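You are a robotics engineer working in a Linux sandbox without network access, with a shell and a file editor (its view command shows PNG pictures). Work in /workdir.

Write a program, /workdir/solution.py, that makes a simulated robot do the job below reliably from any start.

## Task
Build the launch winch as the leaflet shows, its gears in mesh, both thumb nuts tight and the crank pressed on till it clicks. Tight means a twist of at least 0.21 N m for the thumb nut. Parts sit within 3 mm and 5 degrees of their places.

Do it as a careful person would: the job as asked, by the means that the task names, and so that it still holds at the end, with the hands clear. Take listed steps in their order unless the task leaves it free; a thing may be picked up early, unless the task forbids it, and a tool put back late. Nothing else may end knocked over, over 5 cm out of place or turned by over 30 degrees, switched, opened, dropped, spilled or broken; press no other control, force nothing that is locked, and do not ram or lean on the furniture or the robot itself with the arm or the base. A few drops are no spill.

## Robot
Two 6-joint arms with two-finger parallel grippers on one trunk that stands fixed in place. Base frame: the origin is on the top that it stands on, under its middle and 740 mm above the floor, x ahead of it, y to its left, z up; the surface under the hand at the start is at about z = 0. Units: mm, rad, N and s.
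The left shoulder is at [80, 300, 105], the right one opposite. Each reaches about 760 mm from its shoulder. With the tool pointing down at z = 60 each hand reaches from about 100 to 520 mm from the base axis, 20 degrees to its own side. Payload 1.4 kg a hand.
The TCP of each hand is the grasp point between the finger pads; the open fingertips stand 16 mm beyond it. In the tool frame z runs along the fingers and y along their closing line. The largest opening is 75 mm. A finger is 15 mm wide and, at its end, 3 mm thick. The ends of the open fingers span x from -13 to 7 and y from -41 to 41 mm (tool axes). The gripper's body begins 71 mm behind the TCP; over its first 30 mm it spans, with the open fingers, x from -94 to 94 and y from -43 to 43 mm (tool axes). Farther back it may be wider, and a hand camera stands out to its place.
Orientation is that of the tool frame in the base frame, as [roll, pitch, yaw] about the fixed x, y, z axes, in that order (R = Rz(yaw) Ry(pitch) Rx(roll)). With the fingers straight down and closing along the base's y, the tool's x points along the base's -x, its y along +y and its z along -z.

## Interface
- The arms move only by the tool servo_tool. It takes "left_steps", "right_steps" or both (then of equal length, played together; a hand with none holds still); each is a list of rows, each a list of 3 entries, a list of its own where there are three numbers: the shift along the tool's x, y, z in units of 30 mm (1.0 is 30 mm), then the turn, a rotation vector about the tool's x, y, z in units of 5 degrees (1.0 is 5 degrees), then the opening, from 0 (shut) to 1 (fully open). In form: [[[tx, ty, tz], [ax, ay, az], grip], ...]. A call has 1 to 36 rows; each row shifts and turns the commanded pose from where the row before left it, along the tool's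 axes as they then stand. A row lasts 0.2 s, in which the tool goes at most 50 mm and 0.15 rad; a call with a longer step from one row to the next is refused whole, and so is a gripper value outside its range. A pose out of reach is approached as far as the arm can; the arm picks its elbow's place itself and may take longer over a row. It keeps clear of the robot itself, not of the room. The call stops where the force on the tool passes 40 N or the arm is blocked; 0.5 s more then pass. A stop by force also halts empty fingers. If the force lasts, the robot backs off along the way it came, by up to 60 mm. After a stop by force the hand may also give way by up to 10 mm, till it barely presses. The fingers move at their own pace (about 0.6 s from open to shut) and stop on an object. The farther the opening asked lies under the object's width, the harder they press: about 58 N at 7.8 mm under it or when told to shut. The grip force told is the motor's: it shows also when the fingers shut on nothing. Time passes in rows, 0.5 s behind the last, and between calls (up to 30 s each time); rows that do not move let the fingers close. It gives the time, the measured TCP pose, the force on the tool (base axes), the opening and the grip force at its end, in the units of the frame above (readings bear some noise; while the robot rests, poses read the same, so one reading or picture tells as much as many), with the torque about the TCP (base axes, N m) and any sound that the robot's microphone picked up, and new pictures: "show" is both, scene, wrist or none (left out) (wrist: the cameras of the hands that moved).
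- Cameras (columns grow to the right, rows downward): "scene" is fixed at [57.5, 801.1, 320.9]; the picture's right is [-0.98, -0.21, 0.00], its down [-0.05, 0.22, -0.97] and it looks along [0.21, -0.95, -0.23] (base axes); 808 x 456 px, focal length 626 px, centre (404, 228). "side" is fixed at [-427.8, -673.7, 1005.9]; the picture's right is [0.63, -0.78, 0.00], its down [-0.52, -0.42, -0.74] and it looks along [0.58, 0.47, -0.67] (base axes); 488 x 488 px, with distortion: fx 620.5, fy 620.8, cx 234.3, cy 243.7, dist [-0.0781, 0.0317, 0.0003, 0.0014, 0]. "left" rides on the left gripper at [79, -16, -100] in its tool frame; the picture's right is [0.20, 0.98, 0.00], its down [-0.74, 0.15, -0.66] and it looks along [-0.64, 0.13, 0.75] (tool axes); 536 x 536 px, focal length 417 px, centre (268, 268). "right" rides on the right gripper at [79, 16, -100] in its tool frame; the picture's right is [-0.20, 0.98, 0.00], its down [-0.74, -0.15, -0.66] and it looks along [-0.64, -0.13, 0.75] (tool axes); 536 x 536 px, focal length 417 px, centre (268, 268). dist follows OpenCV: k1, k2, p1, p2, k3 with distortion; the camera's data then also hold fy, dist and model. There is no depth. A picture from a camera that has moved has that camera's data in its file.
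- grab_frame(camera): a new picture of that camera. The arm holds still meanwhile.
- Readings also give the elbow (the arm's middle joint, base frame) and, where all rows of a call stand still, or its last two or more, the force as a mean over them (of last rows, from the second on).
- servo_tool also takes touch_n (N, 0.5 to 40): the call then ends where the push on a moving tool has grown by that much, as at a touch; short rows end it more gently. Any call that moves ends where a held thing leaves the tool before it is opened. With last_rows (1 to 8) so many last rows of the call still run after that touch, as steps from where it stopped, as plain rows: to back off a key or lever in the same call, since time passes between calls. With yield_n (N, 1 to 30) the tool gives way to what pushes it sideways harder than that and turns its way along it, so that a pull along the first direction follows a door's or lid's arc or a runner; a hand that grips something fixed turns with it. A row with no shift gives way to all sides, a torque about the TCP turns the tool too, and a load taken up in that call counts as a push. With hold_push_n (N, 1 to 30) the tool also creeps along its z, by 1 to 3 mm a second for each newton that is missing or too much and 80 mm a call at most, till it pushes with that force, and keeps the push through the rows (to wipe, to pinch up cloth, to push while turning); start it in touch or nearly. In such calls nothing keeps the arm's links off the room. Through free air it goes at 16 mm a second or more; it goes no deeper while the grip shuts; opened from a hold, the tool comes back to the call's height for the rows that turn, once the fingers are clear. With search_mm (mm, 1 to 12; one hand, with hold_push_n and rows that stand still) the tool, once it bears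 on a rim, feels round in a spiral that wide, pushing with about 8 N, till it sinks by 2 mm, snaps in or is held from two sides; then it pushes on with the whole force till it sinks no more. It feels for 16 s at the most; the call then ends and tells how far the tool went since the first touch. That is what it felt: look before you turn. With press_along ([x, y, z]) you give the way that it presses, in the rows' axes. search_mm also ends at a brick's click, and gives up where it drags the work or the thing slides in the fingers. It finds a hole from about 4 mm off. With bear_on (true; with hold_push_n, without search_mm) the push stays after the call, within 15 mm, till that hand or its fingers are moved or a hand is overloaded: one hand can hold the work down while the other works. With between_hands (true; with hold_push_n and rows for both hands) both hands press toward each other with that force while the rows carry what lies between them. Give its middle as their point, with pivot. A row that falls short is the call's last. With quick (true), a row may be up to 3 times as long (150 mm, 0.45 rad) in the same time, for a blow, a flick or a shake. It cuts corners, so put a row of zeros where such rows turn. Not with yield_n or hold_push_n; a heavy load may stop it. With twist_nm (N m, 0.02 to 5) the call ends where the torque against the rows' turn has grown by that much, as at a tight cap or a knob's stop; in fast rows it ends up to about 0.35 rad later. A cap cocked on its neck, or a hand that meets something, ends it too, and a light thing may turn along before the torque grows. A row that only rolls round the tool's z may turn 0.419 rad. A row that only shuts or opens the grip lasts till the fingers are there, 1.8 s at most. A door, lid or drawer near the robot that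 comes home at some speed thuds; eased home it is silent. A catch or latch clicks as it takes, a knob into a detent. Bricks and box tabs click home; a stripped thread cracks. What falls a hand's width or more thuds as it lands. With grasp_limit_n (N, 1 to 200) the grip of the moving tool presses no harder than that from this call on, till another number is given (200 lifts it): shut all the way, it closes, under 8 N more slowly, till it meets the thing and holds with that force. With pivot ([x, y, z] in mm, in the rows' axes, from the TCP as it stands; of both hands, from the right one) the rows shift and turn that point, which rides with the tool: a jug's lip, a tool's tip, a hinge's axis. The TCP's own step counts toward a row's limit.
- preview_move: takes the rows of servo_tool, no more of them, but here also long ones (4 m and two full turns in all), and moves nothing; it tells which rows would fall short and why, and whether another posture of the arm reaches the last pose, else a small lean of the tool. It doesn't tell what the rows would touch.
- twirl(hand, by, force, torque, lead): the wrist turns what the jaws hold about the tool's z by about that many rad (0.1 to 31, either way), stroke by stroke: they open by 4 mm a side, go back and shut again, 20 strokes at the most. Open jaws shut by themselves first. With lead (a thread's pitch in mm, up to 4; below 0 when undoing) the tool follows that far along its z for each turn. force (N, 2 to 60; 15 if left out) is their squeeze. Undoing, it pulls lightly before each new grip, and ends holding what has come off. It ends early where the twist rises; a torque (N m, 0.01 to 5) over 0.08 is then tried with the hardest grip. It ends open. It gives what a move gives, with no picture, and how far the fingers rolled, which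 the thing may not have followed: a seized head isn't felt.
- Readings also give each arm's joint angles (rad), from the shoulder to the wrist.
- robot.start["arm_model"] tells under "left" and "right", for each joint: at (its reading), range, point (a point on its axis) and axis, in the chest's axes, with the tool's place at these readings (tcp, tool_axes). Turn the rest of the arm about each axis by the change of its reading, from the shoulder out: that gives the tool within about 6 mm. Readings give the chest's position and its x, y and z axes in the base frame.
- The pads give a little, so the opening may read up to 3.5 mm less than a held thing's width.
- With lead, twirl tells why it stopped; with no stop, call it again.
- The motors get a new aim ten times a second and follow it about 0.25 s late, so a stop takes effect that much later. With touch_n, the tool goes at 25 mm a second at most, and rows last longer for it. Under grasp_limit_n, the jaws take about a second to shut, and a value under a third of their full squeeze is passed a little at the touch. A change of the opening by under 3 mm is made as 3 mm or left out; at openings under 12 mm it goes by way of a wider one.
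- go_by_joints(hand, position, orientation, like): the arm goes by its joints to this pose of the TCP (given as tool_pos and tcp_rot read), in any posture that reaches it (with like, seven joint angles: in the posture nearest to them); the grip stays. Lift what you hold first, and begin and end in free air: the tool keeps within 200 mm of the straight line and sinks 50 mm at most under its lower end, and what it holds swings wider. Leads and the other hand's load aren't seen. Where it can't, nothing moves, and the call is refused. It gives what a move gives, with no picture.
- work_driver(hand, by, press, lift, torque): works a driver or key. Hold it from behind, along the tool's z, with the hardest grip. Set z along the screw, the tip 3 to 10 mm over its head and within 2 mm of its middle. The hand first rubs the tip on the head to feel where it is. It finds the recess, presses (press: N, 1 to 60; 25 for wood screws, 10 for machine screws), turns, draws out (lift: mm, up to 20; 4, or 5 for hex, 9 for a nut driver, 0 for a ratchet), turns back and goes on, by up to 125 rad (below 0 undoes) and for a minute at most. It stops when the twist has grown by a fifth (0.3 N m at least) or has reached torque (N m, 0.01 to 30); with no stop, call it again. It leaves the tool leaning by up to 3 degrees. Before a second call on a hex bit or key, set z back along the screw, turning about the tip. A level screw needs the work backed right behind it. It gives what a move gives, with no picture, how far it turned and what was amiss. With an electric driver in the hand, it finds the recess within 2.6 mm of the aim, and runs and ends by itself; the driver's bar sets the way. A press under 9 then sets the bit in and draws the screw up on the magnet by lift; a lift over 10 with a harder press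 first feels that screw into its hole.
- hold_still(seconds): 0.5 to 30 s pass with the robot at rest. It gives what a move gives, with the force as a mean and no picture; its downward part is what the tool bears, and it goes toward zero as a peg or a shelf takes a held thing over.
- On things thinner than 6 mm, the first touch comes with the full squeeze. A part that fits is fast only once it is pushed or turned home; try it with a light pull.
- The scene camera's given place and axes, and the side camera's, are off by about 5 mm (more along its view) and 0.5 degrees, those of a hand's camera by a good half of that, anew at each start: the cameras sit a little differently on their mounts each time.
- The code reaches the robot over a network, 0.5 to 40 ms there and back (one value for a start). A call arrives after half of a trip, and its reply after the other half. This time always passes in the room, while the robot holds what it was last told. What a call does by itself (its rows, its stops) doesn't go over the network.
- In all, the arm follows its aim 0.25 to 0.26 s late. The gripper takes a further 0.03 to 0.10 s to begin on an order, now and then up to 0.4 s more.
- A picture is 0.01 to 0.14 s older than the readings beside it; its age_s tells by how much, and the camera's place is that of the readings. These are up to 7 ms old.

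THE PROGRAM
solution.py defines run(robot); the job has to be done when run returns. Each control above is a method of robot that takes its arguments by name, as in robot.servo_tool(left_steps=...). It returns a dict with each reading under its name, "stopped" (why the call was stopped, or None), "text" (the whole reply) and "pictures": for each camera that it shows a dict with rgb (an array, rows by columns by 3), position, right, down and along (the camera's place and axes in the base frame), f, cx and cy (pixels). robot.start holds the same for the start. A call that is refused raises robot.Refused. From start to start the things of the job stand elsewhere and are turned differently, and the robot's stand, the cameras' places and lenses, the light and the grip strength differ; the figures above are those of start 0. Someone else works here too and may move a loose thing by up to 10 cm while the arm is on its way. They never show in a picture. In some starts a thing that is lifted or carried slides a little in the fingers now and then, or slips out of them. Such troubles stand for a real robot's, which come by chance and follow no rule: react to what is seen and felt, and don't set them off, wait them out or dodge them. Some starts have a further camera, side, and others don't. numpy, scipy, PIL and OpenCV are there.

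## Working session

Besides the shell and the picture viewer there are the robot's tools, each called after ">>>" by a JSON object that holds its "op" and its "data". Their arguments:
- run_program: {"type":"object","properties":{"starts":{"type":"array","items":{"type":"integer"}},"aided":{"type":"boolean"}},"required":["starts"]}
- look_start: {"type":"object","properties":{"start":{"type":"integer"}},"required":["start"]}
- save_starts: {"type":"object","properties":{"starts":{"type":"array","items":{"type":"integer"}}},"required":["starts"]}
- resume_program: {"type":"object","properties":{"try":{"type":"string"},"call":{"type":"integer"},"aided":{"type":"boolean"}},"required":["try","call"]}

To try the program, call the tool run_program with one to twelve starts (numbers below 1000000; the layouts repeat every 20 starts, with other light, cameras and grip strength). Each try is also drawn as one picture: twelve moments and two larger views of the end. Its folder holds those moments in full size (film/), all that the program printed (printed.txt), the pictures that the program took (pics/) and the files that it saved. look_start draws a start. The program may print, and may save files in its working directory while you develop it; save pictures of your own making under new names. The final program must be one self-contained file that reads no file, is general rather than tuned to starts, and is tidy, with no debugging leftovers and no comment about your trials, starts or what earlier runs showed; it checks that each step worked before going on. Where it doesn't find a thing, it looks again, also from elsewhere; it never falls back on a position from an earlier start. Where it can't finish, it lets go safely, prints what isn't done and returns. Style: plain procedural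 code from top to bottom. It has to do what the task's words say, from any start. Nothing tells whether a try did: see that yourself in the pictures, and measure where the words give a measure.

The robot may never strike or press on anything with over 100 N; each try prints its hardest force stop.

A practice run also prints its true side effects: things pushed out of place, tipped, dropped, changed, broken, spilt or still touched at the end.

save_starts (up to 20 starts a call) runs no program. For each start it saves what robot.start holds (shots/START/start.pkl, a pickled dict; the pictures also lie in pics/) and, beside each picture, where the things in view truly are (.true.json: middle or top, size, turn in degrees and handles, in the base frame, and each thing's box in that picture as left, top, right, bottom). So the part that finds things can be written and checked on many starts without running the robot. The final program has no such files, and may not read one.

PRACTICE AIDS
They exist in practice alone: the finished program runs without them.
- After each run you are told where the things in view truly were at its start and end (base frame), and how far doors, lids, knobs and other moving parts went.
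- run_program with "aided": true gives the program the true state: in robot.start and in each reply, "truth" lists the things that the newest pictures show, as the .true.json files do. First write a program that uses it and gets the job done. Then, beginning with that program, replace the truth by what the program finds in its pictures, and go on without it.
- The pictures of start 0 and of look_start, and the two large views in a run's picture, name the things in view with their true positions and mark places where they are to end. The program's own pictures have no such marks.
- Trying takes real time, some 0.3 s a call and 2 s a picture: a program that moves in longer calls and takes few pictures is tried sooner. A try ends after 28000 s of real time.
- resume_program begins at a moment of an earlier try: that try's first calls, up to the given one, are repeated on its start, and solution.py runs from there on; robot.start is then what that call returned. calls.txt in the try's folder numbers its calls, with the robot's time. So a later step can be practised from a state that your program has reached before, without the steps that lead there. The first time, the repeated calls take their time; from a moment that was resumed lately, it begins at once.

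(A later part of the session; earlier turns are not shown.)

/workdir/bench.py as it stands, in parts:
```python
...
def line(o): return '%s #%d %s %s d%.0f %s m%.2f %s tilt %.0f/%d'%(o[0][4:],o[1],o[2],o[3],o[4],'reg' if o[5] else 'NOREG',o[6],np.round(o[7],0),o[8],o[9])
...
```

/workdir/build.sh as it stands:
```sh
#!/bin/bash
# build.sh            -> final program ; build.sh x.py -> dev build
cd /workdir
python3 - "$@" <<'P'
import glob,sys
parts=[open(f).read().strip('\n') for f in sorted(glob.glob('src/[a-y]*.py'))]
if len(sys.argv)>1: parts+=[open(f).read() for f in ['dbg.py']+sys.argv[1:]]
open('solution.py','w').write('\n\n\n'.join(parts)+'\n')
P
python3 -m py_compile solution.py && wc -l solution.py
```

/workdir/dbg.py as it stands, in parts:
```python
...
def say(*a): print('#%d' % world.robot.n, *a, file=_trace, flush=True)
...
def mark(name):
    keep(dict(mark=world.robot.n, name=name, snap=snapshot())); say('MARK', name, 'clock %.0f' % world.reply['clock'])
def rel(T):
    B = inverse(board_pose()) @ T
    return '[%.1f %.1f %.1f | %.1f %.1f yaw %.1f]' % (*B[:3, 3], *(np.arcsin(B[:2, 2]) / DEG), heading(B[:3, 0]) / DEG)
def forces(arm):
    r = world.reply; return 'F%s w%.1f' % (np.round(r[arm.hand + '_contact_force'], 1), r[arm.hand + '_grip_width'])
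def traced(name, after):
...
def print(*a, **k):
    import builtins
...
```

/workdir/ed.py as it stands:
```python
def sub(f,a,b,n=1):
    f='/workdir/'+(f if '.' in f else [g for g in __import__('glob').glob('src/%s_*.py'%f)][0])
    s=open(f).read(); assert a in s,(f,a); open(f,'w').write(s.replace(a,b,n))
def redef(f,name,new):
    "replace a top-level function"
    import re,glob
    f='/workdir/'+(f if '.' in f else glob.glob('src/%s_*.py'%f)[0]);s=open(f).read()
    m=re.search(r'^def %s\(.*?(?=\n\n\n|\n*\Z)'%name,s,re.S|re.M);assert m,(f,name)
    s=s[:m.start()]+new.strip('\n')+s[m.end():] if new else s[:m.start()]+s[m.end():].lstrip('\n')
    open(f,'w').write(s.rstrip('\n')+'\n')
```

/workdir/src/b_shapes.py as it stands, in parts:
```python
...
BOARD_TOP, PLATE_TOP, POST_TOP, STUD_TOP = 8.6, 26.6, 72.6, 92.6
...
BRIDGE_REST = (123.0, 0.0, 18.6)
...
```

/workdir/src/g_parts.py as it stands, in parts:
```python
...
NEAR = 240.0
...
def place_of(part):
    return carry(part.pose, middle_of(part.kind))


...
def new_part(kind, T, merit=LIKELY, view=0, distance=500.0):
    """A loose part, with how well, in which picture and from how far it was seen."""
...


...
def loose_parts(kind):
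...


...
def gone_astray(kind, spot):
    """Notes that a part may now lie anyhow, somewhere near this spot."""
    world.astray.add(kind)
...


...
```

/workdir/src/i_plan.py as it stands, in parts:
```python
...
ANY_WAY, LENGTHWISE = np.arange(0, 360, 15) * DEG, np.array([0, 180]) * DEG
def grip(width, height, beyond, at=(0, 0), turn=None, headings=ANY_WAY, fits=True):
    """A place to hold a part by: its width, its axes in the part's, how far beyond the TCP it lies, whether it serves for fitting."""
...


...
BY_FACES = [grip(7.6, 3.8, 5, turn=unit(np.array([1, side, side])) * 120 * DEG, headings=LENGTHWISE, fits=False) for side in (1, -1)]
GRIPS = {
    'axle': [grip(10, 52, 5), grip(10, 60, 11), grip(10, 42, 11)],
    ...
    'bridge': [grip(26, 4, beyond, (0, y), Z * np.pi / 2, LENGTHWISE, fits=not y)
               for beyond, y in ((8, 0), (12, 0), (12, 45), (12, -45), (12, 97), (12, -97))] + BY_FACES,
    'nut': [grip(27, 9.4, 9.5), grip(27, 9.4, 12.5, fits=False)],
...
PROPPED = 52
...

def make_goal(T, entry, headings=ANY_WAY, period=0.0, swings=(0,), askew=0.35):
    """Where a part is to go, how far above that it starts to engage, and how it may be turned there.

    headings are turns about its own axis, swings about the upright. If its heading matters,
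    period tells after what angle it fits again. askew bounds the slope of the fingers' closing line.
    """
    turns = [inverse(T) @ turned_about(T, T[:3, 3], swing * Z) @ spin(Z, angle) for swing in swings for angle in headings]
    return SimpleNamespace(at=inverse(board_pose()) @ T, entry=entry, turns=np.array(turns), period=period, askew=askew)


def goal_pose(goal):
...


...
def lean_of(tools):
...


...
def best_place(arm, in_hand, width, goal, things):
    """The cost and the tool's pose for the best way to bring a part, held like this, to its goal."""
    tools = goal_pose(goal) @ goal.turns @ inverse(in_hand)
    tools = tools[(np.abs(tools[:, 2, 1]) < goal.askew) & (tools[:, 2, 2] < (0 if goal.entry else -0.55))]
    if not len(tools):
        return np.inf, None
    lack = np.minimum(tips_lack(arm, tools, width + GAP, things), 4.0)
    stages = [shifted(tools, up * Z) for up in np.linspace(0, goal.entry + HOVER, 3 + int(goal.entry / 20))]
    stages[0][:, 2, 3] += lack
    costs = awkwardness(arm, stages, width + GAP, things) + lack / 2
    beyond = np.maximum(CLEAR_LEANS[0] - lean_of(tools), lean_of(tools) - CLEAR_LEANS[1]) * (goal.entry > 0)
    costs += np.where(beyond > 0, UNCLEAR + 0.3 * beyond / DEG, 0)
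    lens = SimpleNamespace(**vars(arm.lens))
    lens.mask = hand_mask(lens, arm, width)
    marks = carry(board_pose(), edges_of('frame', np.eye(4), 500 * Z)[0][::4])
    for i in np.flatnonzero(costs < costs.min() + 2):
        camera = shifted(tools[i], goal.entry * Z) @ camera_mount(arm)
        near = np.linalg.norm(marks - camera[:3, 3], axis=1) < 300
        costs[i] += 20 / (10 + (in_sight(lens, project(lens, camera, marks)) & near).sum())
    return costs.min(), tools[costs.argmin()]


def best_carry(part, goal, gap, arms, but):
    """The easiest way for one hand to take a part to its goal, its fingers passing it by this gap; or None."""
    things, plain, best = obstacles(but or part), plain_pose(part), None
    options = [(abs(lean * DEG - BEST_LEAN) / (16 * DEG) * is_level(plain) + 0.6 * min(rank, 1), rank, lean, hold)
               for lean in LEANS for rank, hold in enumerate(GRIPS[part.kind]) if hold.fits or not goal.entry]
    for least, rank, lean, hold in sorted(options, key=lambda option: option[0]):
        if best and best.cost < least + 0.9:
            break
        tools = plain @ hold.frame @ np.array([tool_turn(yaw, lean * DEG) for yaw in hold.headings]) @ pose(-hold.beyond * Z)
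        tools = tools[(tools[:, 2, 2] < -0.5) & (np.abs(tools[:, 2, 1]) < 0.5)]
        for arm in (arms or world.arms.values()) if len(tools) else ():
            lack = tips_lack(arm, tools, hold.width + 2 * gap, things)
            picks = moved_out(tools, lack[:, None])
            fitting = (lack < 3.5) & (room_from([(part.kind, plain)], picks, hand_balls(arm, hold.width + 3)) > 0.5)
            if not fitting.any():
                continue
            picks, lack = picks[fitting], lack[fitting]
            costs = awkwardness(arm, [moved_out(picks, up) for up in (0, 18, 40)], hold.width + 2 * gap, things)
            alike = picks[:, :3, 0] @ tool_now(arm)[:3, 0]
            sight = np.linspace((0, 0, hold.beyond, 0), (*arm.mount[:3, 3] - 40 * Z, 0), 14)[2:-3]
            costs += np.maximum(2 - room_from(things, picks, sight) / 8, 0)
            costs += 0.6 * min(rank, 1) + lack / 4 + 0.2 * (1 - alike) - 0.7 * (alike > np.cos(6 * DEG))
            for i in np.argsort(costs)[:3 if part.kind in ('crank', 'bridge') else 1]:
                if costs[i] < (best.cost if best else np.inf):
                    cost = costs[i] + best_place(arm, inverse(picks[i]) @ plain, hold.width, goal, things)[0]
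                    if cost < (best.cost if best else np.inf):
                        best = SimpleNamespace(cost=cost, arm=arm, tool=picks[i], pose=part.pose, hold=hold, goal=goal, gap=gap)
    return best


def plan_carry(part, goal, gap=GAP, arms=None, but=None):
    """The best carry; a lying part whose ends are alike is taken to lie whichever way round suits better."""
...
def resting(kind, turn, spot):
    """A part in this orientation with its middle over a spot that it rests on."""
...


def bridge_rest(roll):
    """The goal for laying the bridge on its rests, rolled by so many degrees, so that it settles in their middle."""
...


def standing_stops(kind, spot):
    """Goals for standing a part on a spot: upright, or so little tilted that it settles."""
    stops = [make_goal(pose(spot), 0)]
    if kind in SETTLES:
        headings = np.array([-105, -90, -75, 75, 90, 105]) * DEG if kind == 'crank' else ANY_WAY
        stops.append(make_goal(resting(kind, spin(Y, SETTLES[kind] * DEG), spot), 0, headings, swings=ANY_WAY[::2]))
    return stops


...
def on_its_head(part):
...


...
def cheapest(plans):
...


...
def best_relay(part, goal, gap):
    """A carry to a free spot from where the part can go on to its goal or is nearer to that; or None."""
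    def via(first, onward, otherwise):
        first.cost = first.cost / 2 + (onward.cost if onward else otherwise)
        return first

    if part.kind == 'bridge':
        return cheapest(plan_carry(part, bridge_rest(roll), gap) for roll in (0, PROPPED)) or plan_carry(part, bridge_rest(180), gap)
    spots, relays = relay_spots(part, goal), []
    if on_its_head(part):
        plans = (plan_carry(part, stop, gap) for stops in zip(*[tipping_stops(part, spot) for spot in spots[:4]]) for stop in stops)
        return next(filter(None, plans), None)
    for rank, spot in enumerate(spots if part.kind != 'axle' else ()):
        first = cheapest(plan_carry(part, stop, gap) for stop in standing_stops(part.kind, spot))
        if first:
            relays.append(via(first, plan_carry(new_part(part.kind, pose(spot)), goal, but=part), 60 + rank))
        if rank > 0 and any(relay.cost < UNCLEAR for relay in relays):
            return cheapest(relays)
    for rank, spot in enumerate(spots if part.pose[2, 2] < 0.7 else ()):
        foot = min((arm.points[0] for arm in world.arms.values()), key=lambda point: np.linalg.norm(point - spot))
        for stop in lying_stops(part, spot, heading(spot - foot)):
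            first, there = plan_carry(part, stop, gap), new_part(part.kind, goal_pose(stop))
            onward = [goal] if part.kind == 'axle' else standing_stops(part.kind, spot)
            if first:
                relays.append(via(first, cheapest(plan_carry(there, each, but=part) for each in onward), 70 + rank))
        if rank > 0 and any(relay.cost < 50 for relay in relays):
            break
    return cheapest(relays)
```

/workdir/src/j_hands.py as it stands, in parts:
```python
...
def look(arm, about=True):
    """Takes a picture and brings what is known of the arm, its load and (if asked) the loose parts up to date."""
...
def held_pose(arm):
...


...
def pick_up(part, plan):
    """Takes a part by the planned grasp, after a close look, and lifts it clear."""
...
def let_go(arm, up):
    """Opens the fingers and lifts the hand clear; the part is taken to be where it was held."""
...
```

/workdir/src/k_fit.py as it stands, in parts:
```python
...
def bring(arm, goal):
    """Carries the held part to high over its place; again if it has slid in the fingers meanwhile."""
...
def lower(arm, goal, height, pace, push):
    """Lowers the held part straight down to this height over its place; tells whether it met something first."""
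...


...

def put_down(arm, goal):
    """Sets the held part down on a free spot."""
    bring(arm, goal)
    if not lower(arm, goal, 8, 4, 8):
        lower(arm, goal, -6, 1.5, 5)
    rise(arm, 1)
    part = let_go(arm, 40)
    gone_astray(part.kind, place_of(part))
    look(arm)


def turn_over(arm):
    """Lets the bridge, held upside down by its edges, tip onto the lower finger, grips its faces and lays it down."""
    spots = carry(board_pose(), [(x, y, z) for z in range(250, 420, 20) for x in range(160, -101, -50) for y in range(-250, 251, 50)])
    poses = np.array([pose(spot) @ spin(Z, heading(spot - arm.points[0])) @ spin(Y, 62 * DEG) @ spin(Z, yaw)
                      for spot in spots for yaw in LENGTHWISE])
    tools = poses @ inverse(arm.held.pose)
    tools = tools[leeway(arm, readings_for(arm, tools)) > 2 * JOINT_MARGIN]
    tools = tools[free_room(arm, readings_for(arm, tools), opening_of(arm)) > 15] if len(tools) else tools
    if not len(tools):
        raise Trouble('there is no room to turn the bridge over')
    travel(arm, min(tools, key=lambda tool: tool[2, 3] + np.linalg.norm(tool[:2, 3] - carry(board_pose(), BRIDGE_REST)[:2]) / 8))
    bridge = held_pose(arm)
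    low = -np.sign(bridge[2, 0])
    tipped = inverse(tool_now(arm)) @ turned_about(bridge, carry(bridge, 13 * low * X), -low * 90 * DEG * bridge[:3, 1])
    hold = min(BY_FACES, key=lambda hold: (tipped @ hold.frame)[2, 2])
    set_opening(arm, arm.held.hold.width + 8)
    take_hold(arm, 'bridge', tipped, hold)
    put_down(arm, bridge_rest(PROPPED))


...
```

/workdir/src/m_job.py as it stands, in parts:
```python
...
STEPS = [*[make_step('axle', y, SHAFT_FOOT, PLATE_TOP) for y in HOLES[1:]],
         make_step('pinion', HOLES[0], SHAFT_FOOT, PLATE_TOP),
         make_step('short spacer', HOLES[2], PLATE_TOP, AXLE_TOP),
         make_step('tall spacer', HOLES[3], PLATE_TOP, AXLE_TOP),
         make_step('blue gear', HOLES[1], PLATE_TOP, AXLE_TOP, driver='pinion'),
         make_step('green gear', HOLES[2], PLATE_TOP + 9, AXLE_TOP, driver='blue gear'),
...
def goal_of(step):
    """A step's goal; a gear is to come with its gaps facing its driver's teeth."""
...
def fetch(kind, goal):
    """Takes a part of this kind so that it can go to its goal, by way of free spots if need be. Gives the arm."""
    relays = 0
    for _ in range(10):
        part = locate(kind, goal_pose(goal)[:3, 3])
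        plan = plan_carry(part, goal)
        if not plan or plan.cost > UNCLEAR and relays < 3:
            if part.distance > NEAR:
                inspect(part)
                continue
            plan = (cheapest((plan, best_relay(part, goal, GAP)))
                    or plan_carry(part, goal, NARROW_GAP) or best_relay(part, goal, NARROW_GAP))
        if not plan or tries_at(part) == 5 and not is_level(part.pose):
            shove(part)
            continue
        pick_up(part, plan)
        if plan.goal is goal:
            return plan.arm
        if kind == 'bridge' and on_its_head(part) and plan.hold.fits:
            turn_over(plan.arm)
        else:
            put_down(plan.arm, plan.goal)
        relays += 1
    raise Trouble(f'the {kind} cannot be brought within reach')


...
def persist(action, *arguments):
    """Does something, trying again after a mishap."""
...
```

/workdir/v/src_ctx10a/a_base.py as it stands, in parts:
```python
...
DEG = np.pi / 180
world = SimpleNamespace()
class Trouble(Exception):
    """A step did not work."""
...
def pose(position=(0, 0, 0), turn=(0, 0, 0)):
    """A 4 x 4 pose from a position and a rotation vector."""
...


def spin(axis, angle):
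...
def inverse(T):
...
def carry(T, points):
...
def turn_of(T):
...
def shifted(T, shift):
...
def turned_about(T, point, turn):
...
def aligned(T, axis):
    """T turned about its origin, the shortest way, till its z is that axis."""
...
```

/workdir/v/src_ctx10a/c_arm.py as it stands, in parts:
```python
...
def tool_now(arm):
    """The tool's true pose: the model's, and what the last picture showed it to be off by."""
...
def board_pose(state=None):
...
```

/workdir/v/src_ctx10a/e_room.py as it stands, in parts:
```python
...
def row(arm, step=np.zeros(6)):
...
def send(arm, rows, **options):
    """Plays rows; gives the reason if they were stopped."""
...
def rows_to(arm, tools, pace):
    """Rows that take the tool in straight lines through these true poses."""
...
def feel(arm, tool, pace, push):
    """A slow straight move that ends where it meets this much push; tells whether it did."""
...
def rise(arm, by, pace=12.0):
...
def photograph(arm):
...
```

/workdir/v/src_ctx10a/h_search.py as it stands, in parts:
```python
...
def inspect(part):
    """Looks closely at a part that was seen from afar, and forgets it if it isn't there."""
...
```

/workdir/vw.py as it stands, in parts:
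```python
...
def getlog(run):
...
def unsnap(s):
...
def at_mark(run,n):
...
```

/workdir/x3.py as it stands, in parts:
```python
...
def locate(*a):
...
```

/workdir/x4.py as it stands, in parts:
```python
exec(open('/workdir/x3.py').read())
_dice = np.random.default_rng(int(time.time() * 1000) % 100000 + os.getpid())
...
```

```bash
cd /workdir && cp -r src v/src_ctx11a && cat > e7.py <<'E'
from ed import *
redef('k','turn_over','')
redef('k','put_down','''
def swing_down(arm):
    """Swings the bridge, held at one end and standing on the other, down onto its rests; it turns between the fingers."""
    bridge, tool = held_pose(arm), tool_now(arm)
    foot = min(carry(bridge, [(0, y, 3.8) for y in (118, -118)]), key=lambda end: end[2])
    held = carry(bridge, arm.held.hold.frame[:3, 3])
    swing, righting = turn_of(aligned(bridge, Z) @ inverse(bridge)), turn_of(aligned(tool, -Z) @ inverse(tool))
    tools = []
    for share in np.linspace(0, 1, 19)[1:]:
        spot = foot + carry(pose(turn=share * swing), held - foot) + 22 * share ** 4 * Z
        tools.append(pose(spot, share * righting) @ pose(-held) @ tool)
    if send(arm, rows_to(arm, tools, 8) + [row(arm)]):
        raise Trouble('the bridge met something as it was laid down')
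    feel(arm, shifted(tool_now(arm), -14 * Z), 2, 5)
    lying = shifted(turned_about(bridge, foot, swing), 14 * Z)
    arm.held.pose = inverse(tool_now(arm)) @ lying


def put_down(arm, goal):
    """Sets the held part down on a free spot."""
    bring(arm, goal)
    if not lower(arm, goal, 8, 4, 8):
        lower(arm, goal, -6, 1.5, 5)
    if arm.held.kind == 'bridge' and abs(held_pose(arm)[2, 1]) > 0.9:
        swing_down(arm)
    rise(arm, 1)
    part = let_go(arm, 40)
    gone_astray(part.kind, place_of(part))
    look(arm)
''')
sub('m','''        if kind == 'bridge' and on_its_head(part) and plan.hold.fits:
            turn_over(plan.arm)
        else:
            put_down(plan.arm, plan.goal)
''','''        put_down(plan.arm, plan.goal)
''')
sub('i','''def standing_stops(''','''def bridge_on_end(side, yaw):
    """The goal for standing the bridge just beyond one of its rests, its underside leaning toward them."""
    turn = spin(X, -side * 84 * DEG) @ spin(Z, yaw)
    return make_goal(board_pose() @ resting('bridge', turn, (BRIDGE_REST[0], side * 96, BOARD_TOP)), 0, (0,))


def standing_stops(''')
sub('i','''        return cheapest(plan_carry(part, bridge_rest(roll), gap) for roll in (0, PROPPED)) or plan_carry(part, bridge_rest(180), gap)
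''','''        stops = ([bridge_on_end(side, yaw) for side in (1, -1) for yaw in LENGTHWISE] if on_its_head(part)
                 else [bridge_rest(roll) for roll in (0, PROPPED)])
        return cheapest(plan_carry(part, stop, gap) for stop in stops) or plan_carry(part, bridge_rest(180), gap)
''')
E
python3 e7.py && ./build.sh && cat > t60.py <<'E'
from vw import *
import time
for run in ('025_start6','025_start17','023_start72','023_start73','023_start87','023_start77'):
    _,log,marks=getlog(run)
    n=max(k for k,v in marks.items() if v[0]=='done' and k<1e9 and (unsnap(v[1]) or world.done<=9)) if '023' in run else min(marks)
    at_mark(run,n)
    for a in world.arms.values(): a.held=None
    world.parts=[p for p in world.parts if p.kind!='bridge']
    for yaw in (0,np.pi):
        part=new_part('bridge',goal_pose(bridge_rest(180))@spin(Z,yaw)); part.distance=100
        t=time.time()
        out=[]
        for side in (1,-1):
            for y in LENGTHWISE:
                p=plan_carry(part,bridge_on_end(side,y))
                out.append(p and (p.arm.hand[0],round(p.cost,1),round(lean_of(p.tool)/DEG),p.hold.frame[1,3]))
        print(run,np.round(board_pose()[:2,3]),out,'%.1fs'%(time.time()-t))
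E
export OMP_NUM_THREADS=1; cat dev.py | head -20; python3 t60.py
```

```text
2756 solution.py
import glob,pickle,os,json,time
for _f in sorted(glob.glob('/workdir/src/[a-y]*.py')): exec(compile(open(_f).read(),_f,'exec'))
np.set_printoptions(suppress=True,linewidth=200,precision=2)
def init(start,board=None):
    world.reply=start;world.parts=[];world.pictures=0;world.board_found=board is not None
    world.state=np.zeros(2*ARM_STATES+4);world.doubt=np.diag(np.r_[ARM_DOUBT,ARM_DOUBT,30,30,.5,5*DEG]**2)
    if board is not None: world.state[-4:-2]=board
    world.arms={h:make_arm(start,h) for h in HANDS}
def overlay(view,items,s=2,crop=None,rot=True,raw=None):
    im=cv2.resize(np.uint8(np.clip(view.tones**2-4,0,255))[:,:,::-1],None,fx=s,fy=s,interpolation=cv2.INTER_CUBIC)
    for kind,T in items:
        P,W=visible_edges(view,view.camera,kind,T,[o for o in items if o[1] is not T])
        for x,y in (project(view,view.camera,carry(T,P))+.5)*s-.5:
            cv2.circle(im,(int(x*8),int(y*8)),7,(255,0,255) if 'green' in kind else (0,255,0),-1,cv2.LINE_AA,3)
    if crop is not None:
        c=(project(view,view.camera,np.array(crop[0],float))+.5)*s;im=cv2.getRectSubPix(im,(crop[1],crop[1]),tuple(c))
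    return np.ascontiguousarray(im[::-1,::-1]) if rot else im
def tile(ims,cols,name='v/a.png'):
    ims=list(ims)
    while len(ims)%cols: ims.append(ims[0]*0)
025_start6 [292. 138.] [None, None, ('l', np.float64(8.7), -44, np.float64(97.0)), None] 2.6s
025_start6 [292. 138.] [None, None, None, ('l', np.float64(8.7), -44, np.float64(-97.0))] 2.7s
025_start17 [ 240. -158.] [('r', np.float64(6.2), 44, np.float64(0.0)), None, None, None] 4.2s
025_start17 [ 240. -158.] [None, ('r', np.float64(6.2), 44, np.float64(0.0)), None, None] 4.2s
023_start72 [289. -54.] [('r', np.float64(8.3), -44, np.float64(-97.0)), None, None, None] 4.5s
023_start72 [289. -54.] [None, ('r', np.float64(8.3), -44, np.float64(97.0)), None, None] 4.8s
023_start73 [ 297. -161.] [('r', np.float64(5.5), 44, np.float64(0.0)), None, None, None] 4.4s
023_start73 [ 297. -161.] [None, ('r', np.float64(5.5), 44, np.float64(0.0)), None, None] 4.3s
023_start87 [ 287. -259.] [('r', np.float64(5.6), 44, np.float64(0.0)), None, None, None] 4.4s
023_start87 [ 287. -259.] [None, ('r', np.float64(5.6), 44, np.float64(0.0)), None, None] 4.5s
023_start77 [ 238. -156.] [('r', np.float64(8.5), -44, np.float64(-97.0)), None, None, None] 4.6s
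023_start77 [ 238. -156.] [None, ('r', np.float64(8.5), -44, np.float64(97.0)), None, None] 4.5s
```

```bash
cd /workdir && cat > e8.py <<'E'
from ed import *
sub('i','''GRIPS = {''','''BY_ENDS = [grip(26, 4, beyond, (0, y), Z * np.pi / 2, LENGTHWISE, fits=False) for beyond in (7, 11) for y in (97, -97)]
GRIPS = {''')
sub('i','''for beyond, y in ((8, 0), (12, 0), (12, 45), (12, -45), (12, 97), (12, -97))] + BY_FACES,''','''for beyond, y in ((8, 0), (12, 0), (12, 45), (12, -45))] + BY_ENDS[2:] + BY_FACES,''')
sub('i','swings=(0,), askew=0.35):','swings=(0,), askew=0.35, holds=None):')
sub('i','''askew bounds the slope of the fingers' closing line.
''','''askew bounds the slope of the fingers' closing line.
    holds, if given, are the only grips that serve.
''')
sub('i','period=period, askew=askew)','period=period, askew=askew, holds=holds)')
sub('i','enumerate(GRIPS[part.kind]) if','enumerate(goal.holds or GRIPS[part.kind]) if')
sub('i','side * 96, BOARD_TOP)), 0, (0,))','side * 96, BOARD_TOP)), 0, (0,), holds=BY_ENDS)')
E
python3 e8.py && ./build.sh && export OMP_NUM_THREADS=1 && python3 t60.py
cat > x6.py <<'E'
exec(open('/workdir/x3.py').read())
traced('swing_down', lambda r, t, arm: (say('swung', forces(arm)), mark('swing_down')))
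traced('take_hold', lambda r, t, arm, *a: say('take_hold', rel(held_pose(arm)), forces(arm)))
def job():
    persist(get_bearings); world.done = 0
    goal = goal_of(STEPS[9])
    part = locate('bridge', goal_pose(goal)[:3, 3])
    if part.distance > NEAR: inspect(part)
    part = locate('bridge', goal_pose(goal)[:3, 3])
    F = pose((0, 0, 7.6), Y * np.pi)
    stops = [bridge_on_end(side, yaw) for side in (1, -1) for yaw in LENGTHWISE]
    for s in stops: s.at = s.at @ F
    plan = cheapest(plan_carry(part, s) for s in stops)
    pick_up(part, plan)
    _sd = swing_down
    def sd(arm):
        arm.held.pose = arm.held.pose @ F
        arm.held.hold = SimpleNamespace(**dict(vars(arm.held.hold), frame=F @ arm.held.hold.frame))
        _sd(arm); photograph(arm)
    globals()['swing_down'] = sd
    put_down(plan.arm, plan.goal)
    globals()['swing_down'] = _sd
    print('flipped', [(round(p.merit, 2), round(p.pose[2, 2], 1)) for p in loose_parts('bridge')])
    arm = fetch('bridge', goal)
    put_down(arm, bridge_rest(0)); print('back', [(round(p.merit, 2), round(p.pose[2, 2], 1)) for p in loose_parts('bridge')])
E
./build.sh x6.py
```

```text
2758 solution.py
025_start6 [292. 138.] [None, None, ('l', np.float64(9.0), -44, np.float64(97.0)), None] 1.6s
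025_start6 [292. 138.] [None, None, None, ('l', np.float64(9.0), -44, np.float64(-97.0))] 1.6s
025_start17 [ 240. -158.] [('r', np.float64(8.2), 44, np.float64(-97.0)), None, None, None] 2.6s
025_start17 [ 240. -158.] [None, ('r', np.float64(7.6), 44, np.float64(97.0)), None, None] 2.4s
023_start72 [289. -54.] [('r', np.float64(8.5), -44, np.float64(-97.0)), None, None, None] 2.8s
023_start72 [289. -54.] [None, ('r', np.float64(8.5), -44, np.float64(97.0)), None, None] 2.6s
023_start73 [ 297. -161.] [('r', np.float64(8.0), 44, np.float64(-97.0)), None, None, None] 2.6s
023_start73 [ 297. -161.] [None, ('r', np.float64(7.4), 44, np.float64(97.0)), None, None] 2.5s
023_start87 [ 287. -259.] [None, None, None, None] 3.6s
023_start87 [ 287. -259.] [None, None, None, None] 3.5s
023_start77 [ 238. -156.] [('r', np.float64(8.7), -44, np.float64(-97.0)), None, None, None] 2.9s
023_start77 [ 238. -156.] [None, ('r', np.float64(8.7), -44, np.float64(97.0)), None, None] 2.9s
2857 solution.py
```

>>> {"op": "run_program", "data": {"starts": [6,17], "aided": true}}

```text
start 6: the program ran to its end; ended at 55 s after 22 calls; force stops 0; side effects: wi crank is still touched; picture: runs/026_start6/film.png
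truly, at the start (base frame, mm): steel axle middle [225.0, 390.0, 44.0], turned -90.0 degrees; steel axle middle [225.0, 354.0, 44.0], turned -90.0 degrees; steel axle middle [225.0, 318.0, 44.0], turned -90.0 degrees; pinion shaft middle [117.0, 484.0, 42.0], turned -140.0 degrees; short spacer middle [215.0, -38.0, 14.0], turned -90.0 degrees; tall spacer middle [228.0, -74.0, 18.0], turned -19.0 degrees; double gear middle [383.0, -144.0, 32.0], turned 28.0 degrees; double gear middle [379.0, 410.0, 27.0], turned 103.0 degrees; drum gear middle [300.0, -40.0, 23.0], turned -80.0 degrees; bridge plate middle [408.0, 140.0, 23.0], turned -90.0 degrees; thumb nut middle [356.0, 169.0, 16.0], turned -66.0 degrees; thumb nut middle [290.0, -187.0, 12.0], turned 11.0 degrees; winch crank middle [434.0, 313.0, 19.0], turned 123.0 degrees; teal t-shirt middle [293.0, -361.0, 32.0], its own corners (two of the hem, then the upper outer ends) [[214.0, -365.0, 1.0], [286.0, -357.0, 1.0], [342.0, -459.0, 1.0], [238.0, -284.0, 1.0]], the middle of its top edge [377.0, -383.0, 5.0], 21% lying open; winch board middle [320.0, 140.0, 11.0], turned -90.0 degrees; winch frame middle [285.0, 140.0, 51.0], turned -90.0 degrees
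truly, at the end (base frame, mm): steel axle middle [225.0, 390.0, 44.0], turned -90.0 degrees; steel axle middle [225.0, 354.0, 44.0], turned -90.0 degrees; steel axle middle [225.0, 318.0, 44.0], turned -90.0 degrees; pinion shaft middle [117.0, 484.0, 42.0], turned -140.0 degrees; short spacer middle [215.0, -38.0, 14.0], turned -90.0 degrees; tall spacer middle [228.0, -74.0, 18.0], turned -19.0 degrees; double gear middle [383.0, -144.0, 32.0], turned 28.0 degrees; double gear middle [379.0, 410.0, 27.0], turned 103.0 degrees; drum gear middle [300.0, -40.0, 23.0], turned -80.0 degrees; bridge plate middle [408.0, 140.0, 23.0], turned -90.0 degrees; thumb nut middle [356.0, 169.0, 16.0], turned -66.0 degrees; thumb nut middle [290.0, -187.0, 12.0], turned 11.0 degrees; winch crank middle [437.0, 312.0, 19.0], turned 120.0 degrees; winch board middle [320.0, 140.0, 11.0], turned -90.0 degrees; winch frame middle [285.0, 140.0, 51.0], turned -90.0 degrees; winch leaflet middle [607.0, 186.0, 133.0], turned -88.0 degrees
)
             ~^^^^^^^^^
  File "solution.py", line 2212, in pick_up

real 42 cpu 15 MB 227 calls 22 clock 55

start 17: the program ran to its end; ended at 240 s after 106 calls; force stops 0; side effects: none; picture: runs/026_start17/film.png
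truly, at the start (base frame, mm): steel axle middle [175.0, 90.0, 44.0], turned -90.0 degrees; steel axle middle [175.0, 54.0, 44.0], turned -90.0 degrees; steel axle middle [175.0, 18.0, 44.0], turned -90.0 degrees; pinion shaft middle [59.0, 94.0, 42.0], turned 69.0 degrees; short spacer middle [170.0, -391.0, 14.0], turned -106.0 degrees; tall spacer middle [226.0, -439.0, 18.0], turned 86.0 degrees; double gear middle [294.0, -427.0, 32.0], turned -7.0 degrees; double gear middle [254.0, 122.0, 27.0], turned 20.0 degrees; drum gear middle [394.0, -330.0, 23.0], turned -87.0 degrees; bridge plate middle [358.0, -160.0, 23.0], turned -90.0 degrees; thumb nut middle [264.0, 36.0, 16.0], turned -54.0 degrees; thumb nut middle [399.0, -443.0, 16.0], turned 149.0 degrees; winch crank middle [323.0, 43.0, 19.0], turned 169.0 degrees; winch leaflet middle [545.0, -186.0, 133.0], turned -92.0 degrees; duster middle [231.0, 364.0, 18.0], its own corners [[325.0, 416.0, 5.0], [322.0, 329.0, 10.0], [140.0, 357.0, 1.0], [193.0, 450.0, 1.0]], 25% lying open; winch board middle [270.0, -160.0, 11.0], turned -90.0 degrees
truly, at the end (base frame, mm): steel axle middle [175.0, 90.0, 44.0], turned -90.0 degrees; steel axle middle [175.0, 54.0, 44.0], turned -90.0 degrees; steel axle middle [175.0, 18.0, 44.0], turned -90.0 degrees; pinion shaft middle [59.0, 94.0, 42.0], turned 69.0 degrees; short spacer middle [170.0, -391.0, 14.0], turned -106.0 degrees; tall spacer middle [226.0, -439.0, 18.0], turned 86.0 degrees; double gear middle [294.0, -427.0, 32.0], turned -7.0 degrees; double gear middle [254.0, 122.0, 27.0], turned 20.0 degrees; drum gear middle [394.0, -330.0, 23.0], turned -87.0 degrees; bridge plate middle [355.0, -160.0, 23.0], turned -90.0 degrees; thumb nut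 middle [264.0, 36.0, 16.0], turned -54.0 degrees; thumb nut middle [399.0, -443.0, 16.0], turned 149.0 degrees; winch crank middle [323.0, 43.0, 19.0], turned 169.0 degrees; winch board middle [270.0, -160.0, 11.0], turned -90.0 degrees; winch frame middle [235.0, -160.0, 51.0], turned -90.0 degrees; winch leaflet middle [545.0, -186.0, 133.0], turned -92.0 degrees
flipped [(np.float64(0.76), np.float64(-1.0))]
back [(np.float64(0.94), np.float64(1.0))]
real 215 cpu 53 MB 217 calls 106 clock 240
```

```bash
cd /workdir; tail -22 runs/026_start6/trace.txt | cut -c1-170; grep -n -E "take_hold|swung|feel|held|!|plan" runs/026_start17/trace.txt | cut -c1-150 | head -70; python3 vw.py 026_start6 17,18,19,20,21,22 0 2>&1 | tail -7
```

```text
#19   feel 4 9  err [ 0.63 -0.01  1.12] 0.8deg  F[-1.7 -0.6  1.8] w40.0
#20   feel 4 9  err [ 3.13 -2.85  7.34] 2.5deg  F[0.3 0.4 6. ] w40.0
#21   feel 4 9 TOUCH(stopped in row 5 (left hand): the force on the tool changed ) err [ 5.57 -3.57 13.3 ] 4.3deg  F[-1.3 -0.3  1.1] w40.0
#22   glide err [-0.49 -0.   -1.81] 0.2deg  F[-0.7  0.6 -0.1] w40.0
#22   ! pick_up the fingers met something over the part
#22 Traceback (most recent call last):
  File "solution.py", line 2826, in run
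    job()
    ~~~^^
  File "solution.py", line 2845, in job
    pick_up(part, plan)
    ~~~~~~~^^^^^^^^^^^^
  File "solution.py", line 2793, in g
    try: r = f(*a, **k)
             ~^^^^^^^^^
  File "solution.py", line 2212, in pick_up
    reach_down(arm, plan.tool)
    ~~~~~~~~~~^^^^^^^^^^^^^^^^
  File "solution.py", line 2171, in reach_down
    raise Trouble('the fingers met something over the part')
<run_path>.Trouble: the fingers met something over the part

17:#14 plan bridge [123.7 -0.0 18.5 | 0.1 0.2 yaw -0.1] right cost 8.0 lean 40 0.9s
18:#14 plan bridge [123.7 -0.0 18.5 | 0.1 0.2 yaw -0.1] None 0.9s
19:#14 plan bridge [123.7 -0.0 18.5 | 0.1 0.2 yaw -0.1] None 0.9s
20:#14 plan bridge [123.7 -0.0 18.5 | 0.1 0.2 yaw -0.1] None 0.9s
24:#17 plan bridge [123.7 -0.0 19.0 | 0.1 0.2 yaw -0.1] right cost 7.0 lean 40 0.6s
26:#19   feel 4 9  err [0.94 0.25 1.28] 0.2deg  F[-0.3 -0.5  0.3] w40.0
27:#20   feel 4 9  err [-0.02  0.15 -1.03] 0.2deg  F[0.2 0.6 0.6] w40.0
28:#21   feel 4 9  err [-0.12  0.15  0.01] 0.2deg  F[ 0.6 -0.7  0.2] w40.0
30:#22 take_hold [123.5 0.5 18.9 | -0.1 0.2 yaw -0.0] F[ 0.6 -0.1  0.7] w25.1
31:#23 look r pic 10 reg slip [-0.27  0.11  0.1 ] held 0.82 [123.4 0.7 18.5 | -0.0 -0.1 yaw -0.2] inhand [ 0.28  0.02 -0.08  0.32  0.02 -0.13] 1.5s
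37:#27 look r pic 11 reg slip [-0.08  0.1  -0.2 ] held 0.78 [121.9 96.7 150.5 | 0.1 -84.9 yaw -179.9] inhand [ 0.2   0.3  -0.02  0.34  0.09 -0.14] 1.1
39:#28   feel 4 8  err [ 0.09  0.09 -2.81] 0.5deg [121.2 97.0 130.7 | -0.1 -84.8 yaw 179.9] F[ 1.1  0.4 -0.1] w25.1
40:#29   feel 1.5 5  err [0.07 1.9  6.26] 1.3deg [121.1 101.2 126.3 | 0.0 -83.5 yaw 180.0] F[ 1.  -1.3  3.8] w25.1
41:#32   feel 2 5  err [-1.24 -1.65 -1.33] 0.8deg [120.0 -175.4 -44.0 | -0.4 41.1 yaw 0.5] F[-0.1  0.1  1.8] w25.1
42:#32 swung F[-0.1  0.1  1.8] w25.1
50:#37 plan bridge [120.5 8.4 25.7 | -0.0 -0.0 yaw -179.4] None 0.5s
51:#37 plan bridge [120.5 8.4 25.7 | -0.0 -0.0 yaw -179.4] None 0.9s
52:#37 plan bridge [120.5 8.4 25.7 | -0.0 -0.0 yaw -179.4] None 0.9s
53:#37 plan bridge [120.5 8.4 25.7 | -0.0 -0.0 yaw -179.4] None 0.8s
54:#37 plan bridge [120.5 8.4 25.7 | -0.0 -0.0 yaw -179.4] None 0.9s
55:#37 plan bridge [120.5 8.4 25.7 | -0.0 -0.0 yaw -179.4] right cost 6.9 lean -36 0.1s
60:#40 plan bridge [120.6 8.8 25.9 | -0.7 -0.0 yaw -179.1] right cost 6.2 lean -36 0.1s
62:#42   feel 4 9  err [0.23 0.11 1.57] 0.2deg  F[0.5 0.2 0.5] w40.0
63:#43   feel 4 9  err [0.49 0.91 0.2 ] 0.2deg  F[ 0.8 -0.3  0.6] w40.0
64:#44   feel 4 9  err [-0.83 -0.3   1.26] 0.2deg  F[-0.1  0.9  2.5] w40.0
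65:#45   feel 4 9  err [-1.03 -0.3   0.26] 0.3deg  F[-0.3 -1.4  4.2] w39.9
68:#47 take_hold [121.3 8.9 26.1 | -0.6 -0.0 yaw -179.3] F[ 0.6 -0.5  0.4] w25.3
69:#48 look r pic 15 reg slip [-0.22 -0.21  0.27] held 0.69 [121.2 7.9 25.7 | -0.7 -0.3 yaw -179.5] inhand [-0.29 -1.34  0.05  0.24  0.13  0.31] 1.9s
75:#52 look r pic 16 reg slip [ 0.17 -0.27  0.22] held 0.57 [123.2 0.6 50.7 | -0.4 0.0 yaw 179.4] inhand [-0.17 -1.29  0.33  0.01  0.03  0.41] 1.4s
77:#53   feel 4 8  err [-0.86 -0.7   0.67] 0.1deg [122.3 -0.1 33.8 | -0.4 0.0 yaw 179.6] F[0.6 0.2 0. ] w25.3
78:#54   feel 1.5 5 TOUCH(stopped in row 9 (right hand): the force on the tool changed) err [1.75 0.68 7.19] 0.4deg [124.1 0.6 26.3 | -0.5 0.4 yaw 179
88:#61 plan bridge [123.1 0.2 25.9 | 0.0 -0.0 yaw -177.7] None 0.5s
92:#63 plan bridge [123.0 0.2 26.4 | 0.0 -0.1 yaw -178.0] None 0.5s
93:#63 plan bridge [123.0 0.2 26.4 | 0.0 -0.1 yaw -178.0] right cost 8.3 lean 44 0.4s
94:#63 plan bridge [123.0 0.2 26.4 | 0.0 -0.1 yaw -178.0] None 0.9s
95:#63 plan bridge [123.0 0.2 26.4 | 0.0 -0.1 yaw -178.0] None 1.0s
96:#63 plan bridge [123.0 0.2 26.4 | 0.0 -0.1 yaw -178.0] None 1.0s
101:#66 plan bridge [122.8 0.3 26.2 | -0.3 0.1 yaw -177.7] right cost 7.4 lean 44 0.2s
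103:#68   feel 4 9  err [ 2.35  2.36 -0.26] 0.4deg  F[-0.9  0.3  0.2] w39.8
104:#69   feel 4 9  err [-1.05 -0.52 -0.52] 0.3deg  F[-0.8  0.6  0.5] w39.8
105:#70   feel 4 9  err [-0.96  0.27  1.13] 0.5deg  F[ 0.6 -2.8  6.5] w39.6
106:#71   feel 4 9  err [-0.53  0.5   0.95] 0.5deg  F[-3.5 -4.2  7.3] w39.4
109:#73 take_hold [128.0 -0.3 26.1 | 1.1 0.1 yaw -177.3] F[ 2.3 -2.3  3.5] w25.3
110:#74 look r pic 21 reg slip [ 0.17 -1.11 -0.43] held 0.86 [129.4 -0.6 25.2 | 1.3 -0.7 yaw -177.5] inhand [-0.09  0.46  1.05  0.76  0.2   0.06] 1.7s
116:#78 look r pic 22 reg slip [-0.23  0.14 -0.02] held 0.89 [122.4 86.0 144.7 | 0.3 85.5 yaw -0.2] inhand [-0.11  0.33  0.86  0.68  0.14  0.07] 1.1s
118:#79   feel 4 8  err [1.04 1.29 2.37] 0.1deg [123.6 87.3 135.1 | 0.3 85.5 yaw -0.3] F[0.6 0.6 0.4] w25.3
119:#80   feel 1.5 5 TOUCH(stopped in row 12 (right hand): the force on the tool change) err [-0.07  2.77  9.01] 1.6deg [124.0 92.8 128.0 | 0.0 83.9 y
120:#83   feel 2 5  err [ 0.71 -2.71 -1.13] 0.7deg [120.3 -170.9 -46.8 | -0.1 46.6 yaw -0.3] F[0.5 2.  2.5] w25.3
121:#83 swung F[0.5 2.  2.5] w25.3
129:#87 plan bridge [122.7 1.9 17.9 | 0.0 -0.1 yaw 0.3] right cost 2.4 lean 8 0.3s
133:#90 plan bridge [122.7 3.4 19.2 | -0.0 -0.3 yaw 0.5] right cost 1.2 lean 8 0.0s
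135:#92   feel 4 9  err [0.57 1.58 1.68] 0.3deg  F[-0.1 -0.9  1.7] w40.4
136:#93   feel 4 9  err [-1.04 -0.04 -1.22] 0.3deg  F[0.7 0.2 1.3] w40.4
137:#94   feel 4 9  err [-0.36  0.15 -0.38] 0.4deg  F[-0.3  0.3  1. ] w40.4
139:#95 take_hold [122.4 3.4 18.8 | -0.3 -0.3 yaw 0.7] F[-2.1 -0.9  2.6] w25.2
140:#96 look r pic 25 reg slip [0.3  0.02 0.34] held 0.97 [122.6 3.0 17.8 | -0.2 -0.6 yaw 0.5] inhand [-0.07 -0.64 -0.02  0.33  0.14 -0.25] 1.4s
146:#100 look r pic 26 reg slip [0.35 0.76 0.45] held 0.89 [120.6 0.7 45.9 | 0.4 -0.2 yaw 0.4] inhand [ 0.02 -0.45 -0.3   0.49 -0.03 -0.21] 1.0s
148:#101   feel 4 8  err [-1.16 -1.25  0.44] 0.1deg [119.5 -0.5 26.5 | 0.3 -0.2 yaw 0.3] F[ 0.3  0.4 -0.2] w25.2
149:#102   feel 1.5 5 TOUCH(stopped in row 10 (right hand): the force on the tool change) err [ 0.4  -0.43  5.36] 0.2deg [119.9 -0.9 17.5 | 0.4 -0.3 y
          ~~~~^^^^^^^^^^^^^^^^^^^^^^^^^^^^^^^^^^^^^^^^^
  File "/workdir/vw.py", line 40, in show
    arm,e=restore(run,n);v=look(arm,about and not arm.held)
          ~~~~~~~^^^^^^^
  File "/workdir/vw.py", line 22, in restore
    e=next(e for e in getlog(run)[1] if e['n']>=n and e['snap'])
StopIteration
```

```bash
cd /workdir && python3 - <<'E'
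from ed import *
sub('i','(0 if goal.entry else -0.55)','(0 if goal.entry or goal.holds else -0.55)')
E
./build.sh && export OMP_NUM_THREADS=1 && python3 t60.py
```

```text
2758 solution.py
025_start6 [292. 138.] [None, None, ('l', np.float64(7.5), -36, np.float64(97.0)), None] 1.9s
025_start6 [292. 138.] [None, None, None, ('l', np.float64(9.0), -44, np.float64(-97.0))] 1.8s
025_start17 [ 240. -158.] [('r', np.float64(8.2), 44, np.float64(-97.0)), None, None, None] 2.7s
025_start17 [ 240. -158.] [None, ('r', np.float64(7.6), 44, np.float64(97.0)), None, None] 2.6s
023_start72 [289. -54.] [('r', np.float64(8.5), -44, np.float64(-97.0)), None, ('l', np.float64(9.1), -28, np.float64(97.0)), None] 2.2s
023_start72 [289. -54.] [None, ('r', np.float64(7.4), -36, np.float64(97.0)), None, ('l', np.float64(9.1), -28, np.float64(-97.0))] 2.2s
023_start73 [ 297. -161.] [('r', np.float64(7.8), -28, np.float64(-97.0)), None, None, None] 3.0s
023_start73 [ 297. -161.] [None, ('r', np.float64(7.4), 44, np.float64(97.0)), None, None] 2.9s
023_start87 [ 287. -259.] [None, None, None, None] 3.9s
023_start87 [ 287. -259.] [None, None, None, None] 3.9s
023_start77 [ 238. -156.] [('r', np.float64(8.7), -44, np.float64(-97.0)), None, None, None] 3.1s
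023_start77 [ 238. -156.] [None, ('r', np.float64(7.5), -36, np.float64(97.0)), None, None] 3.0s
```

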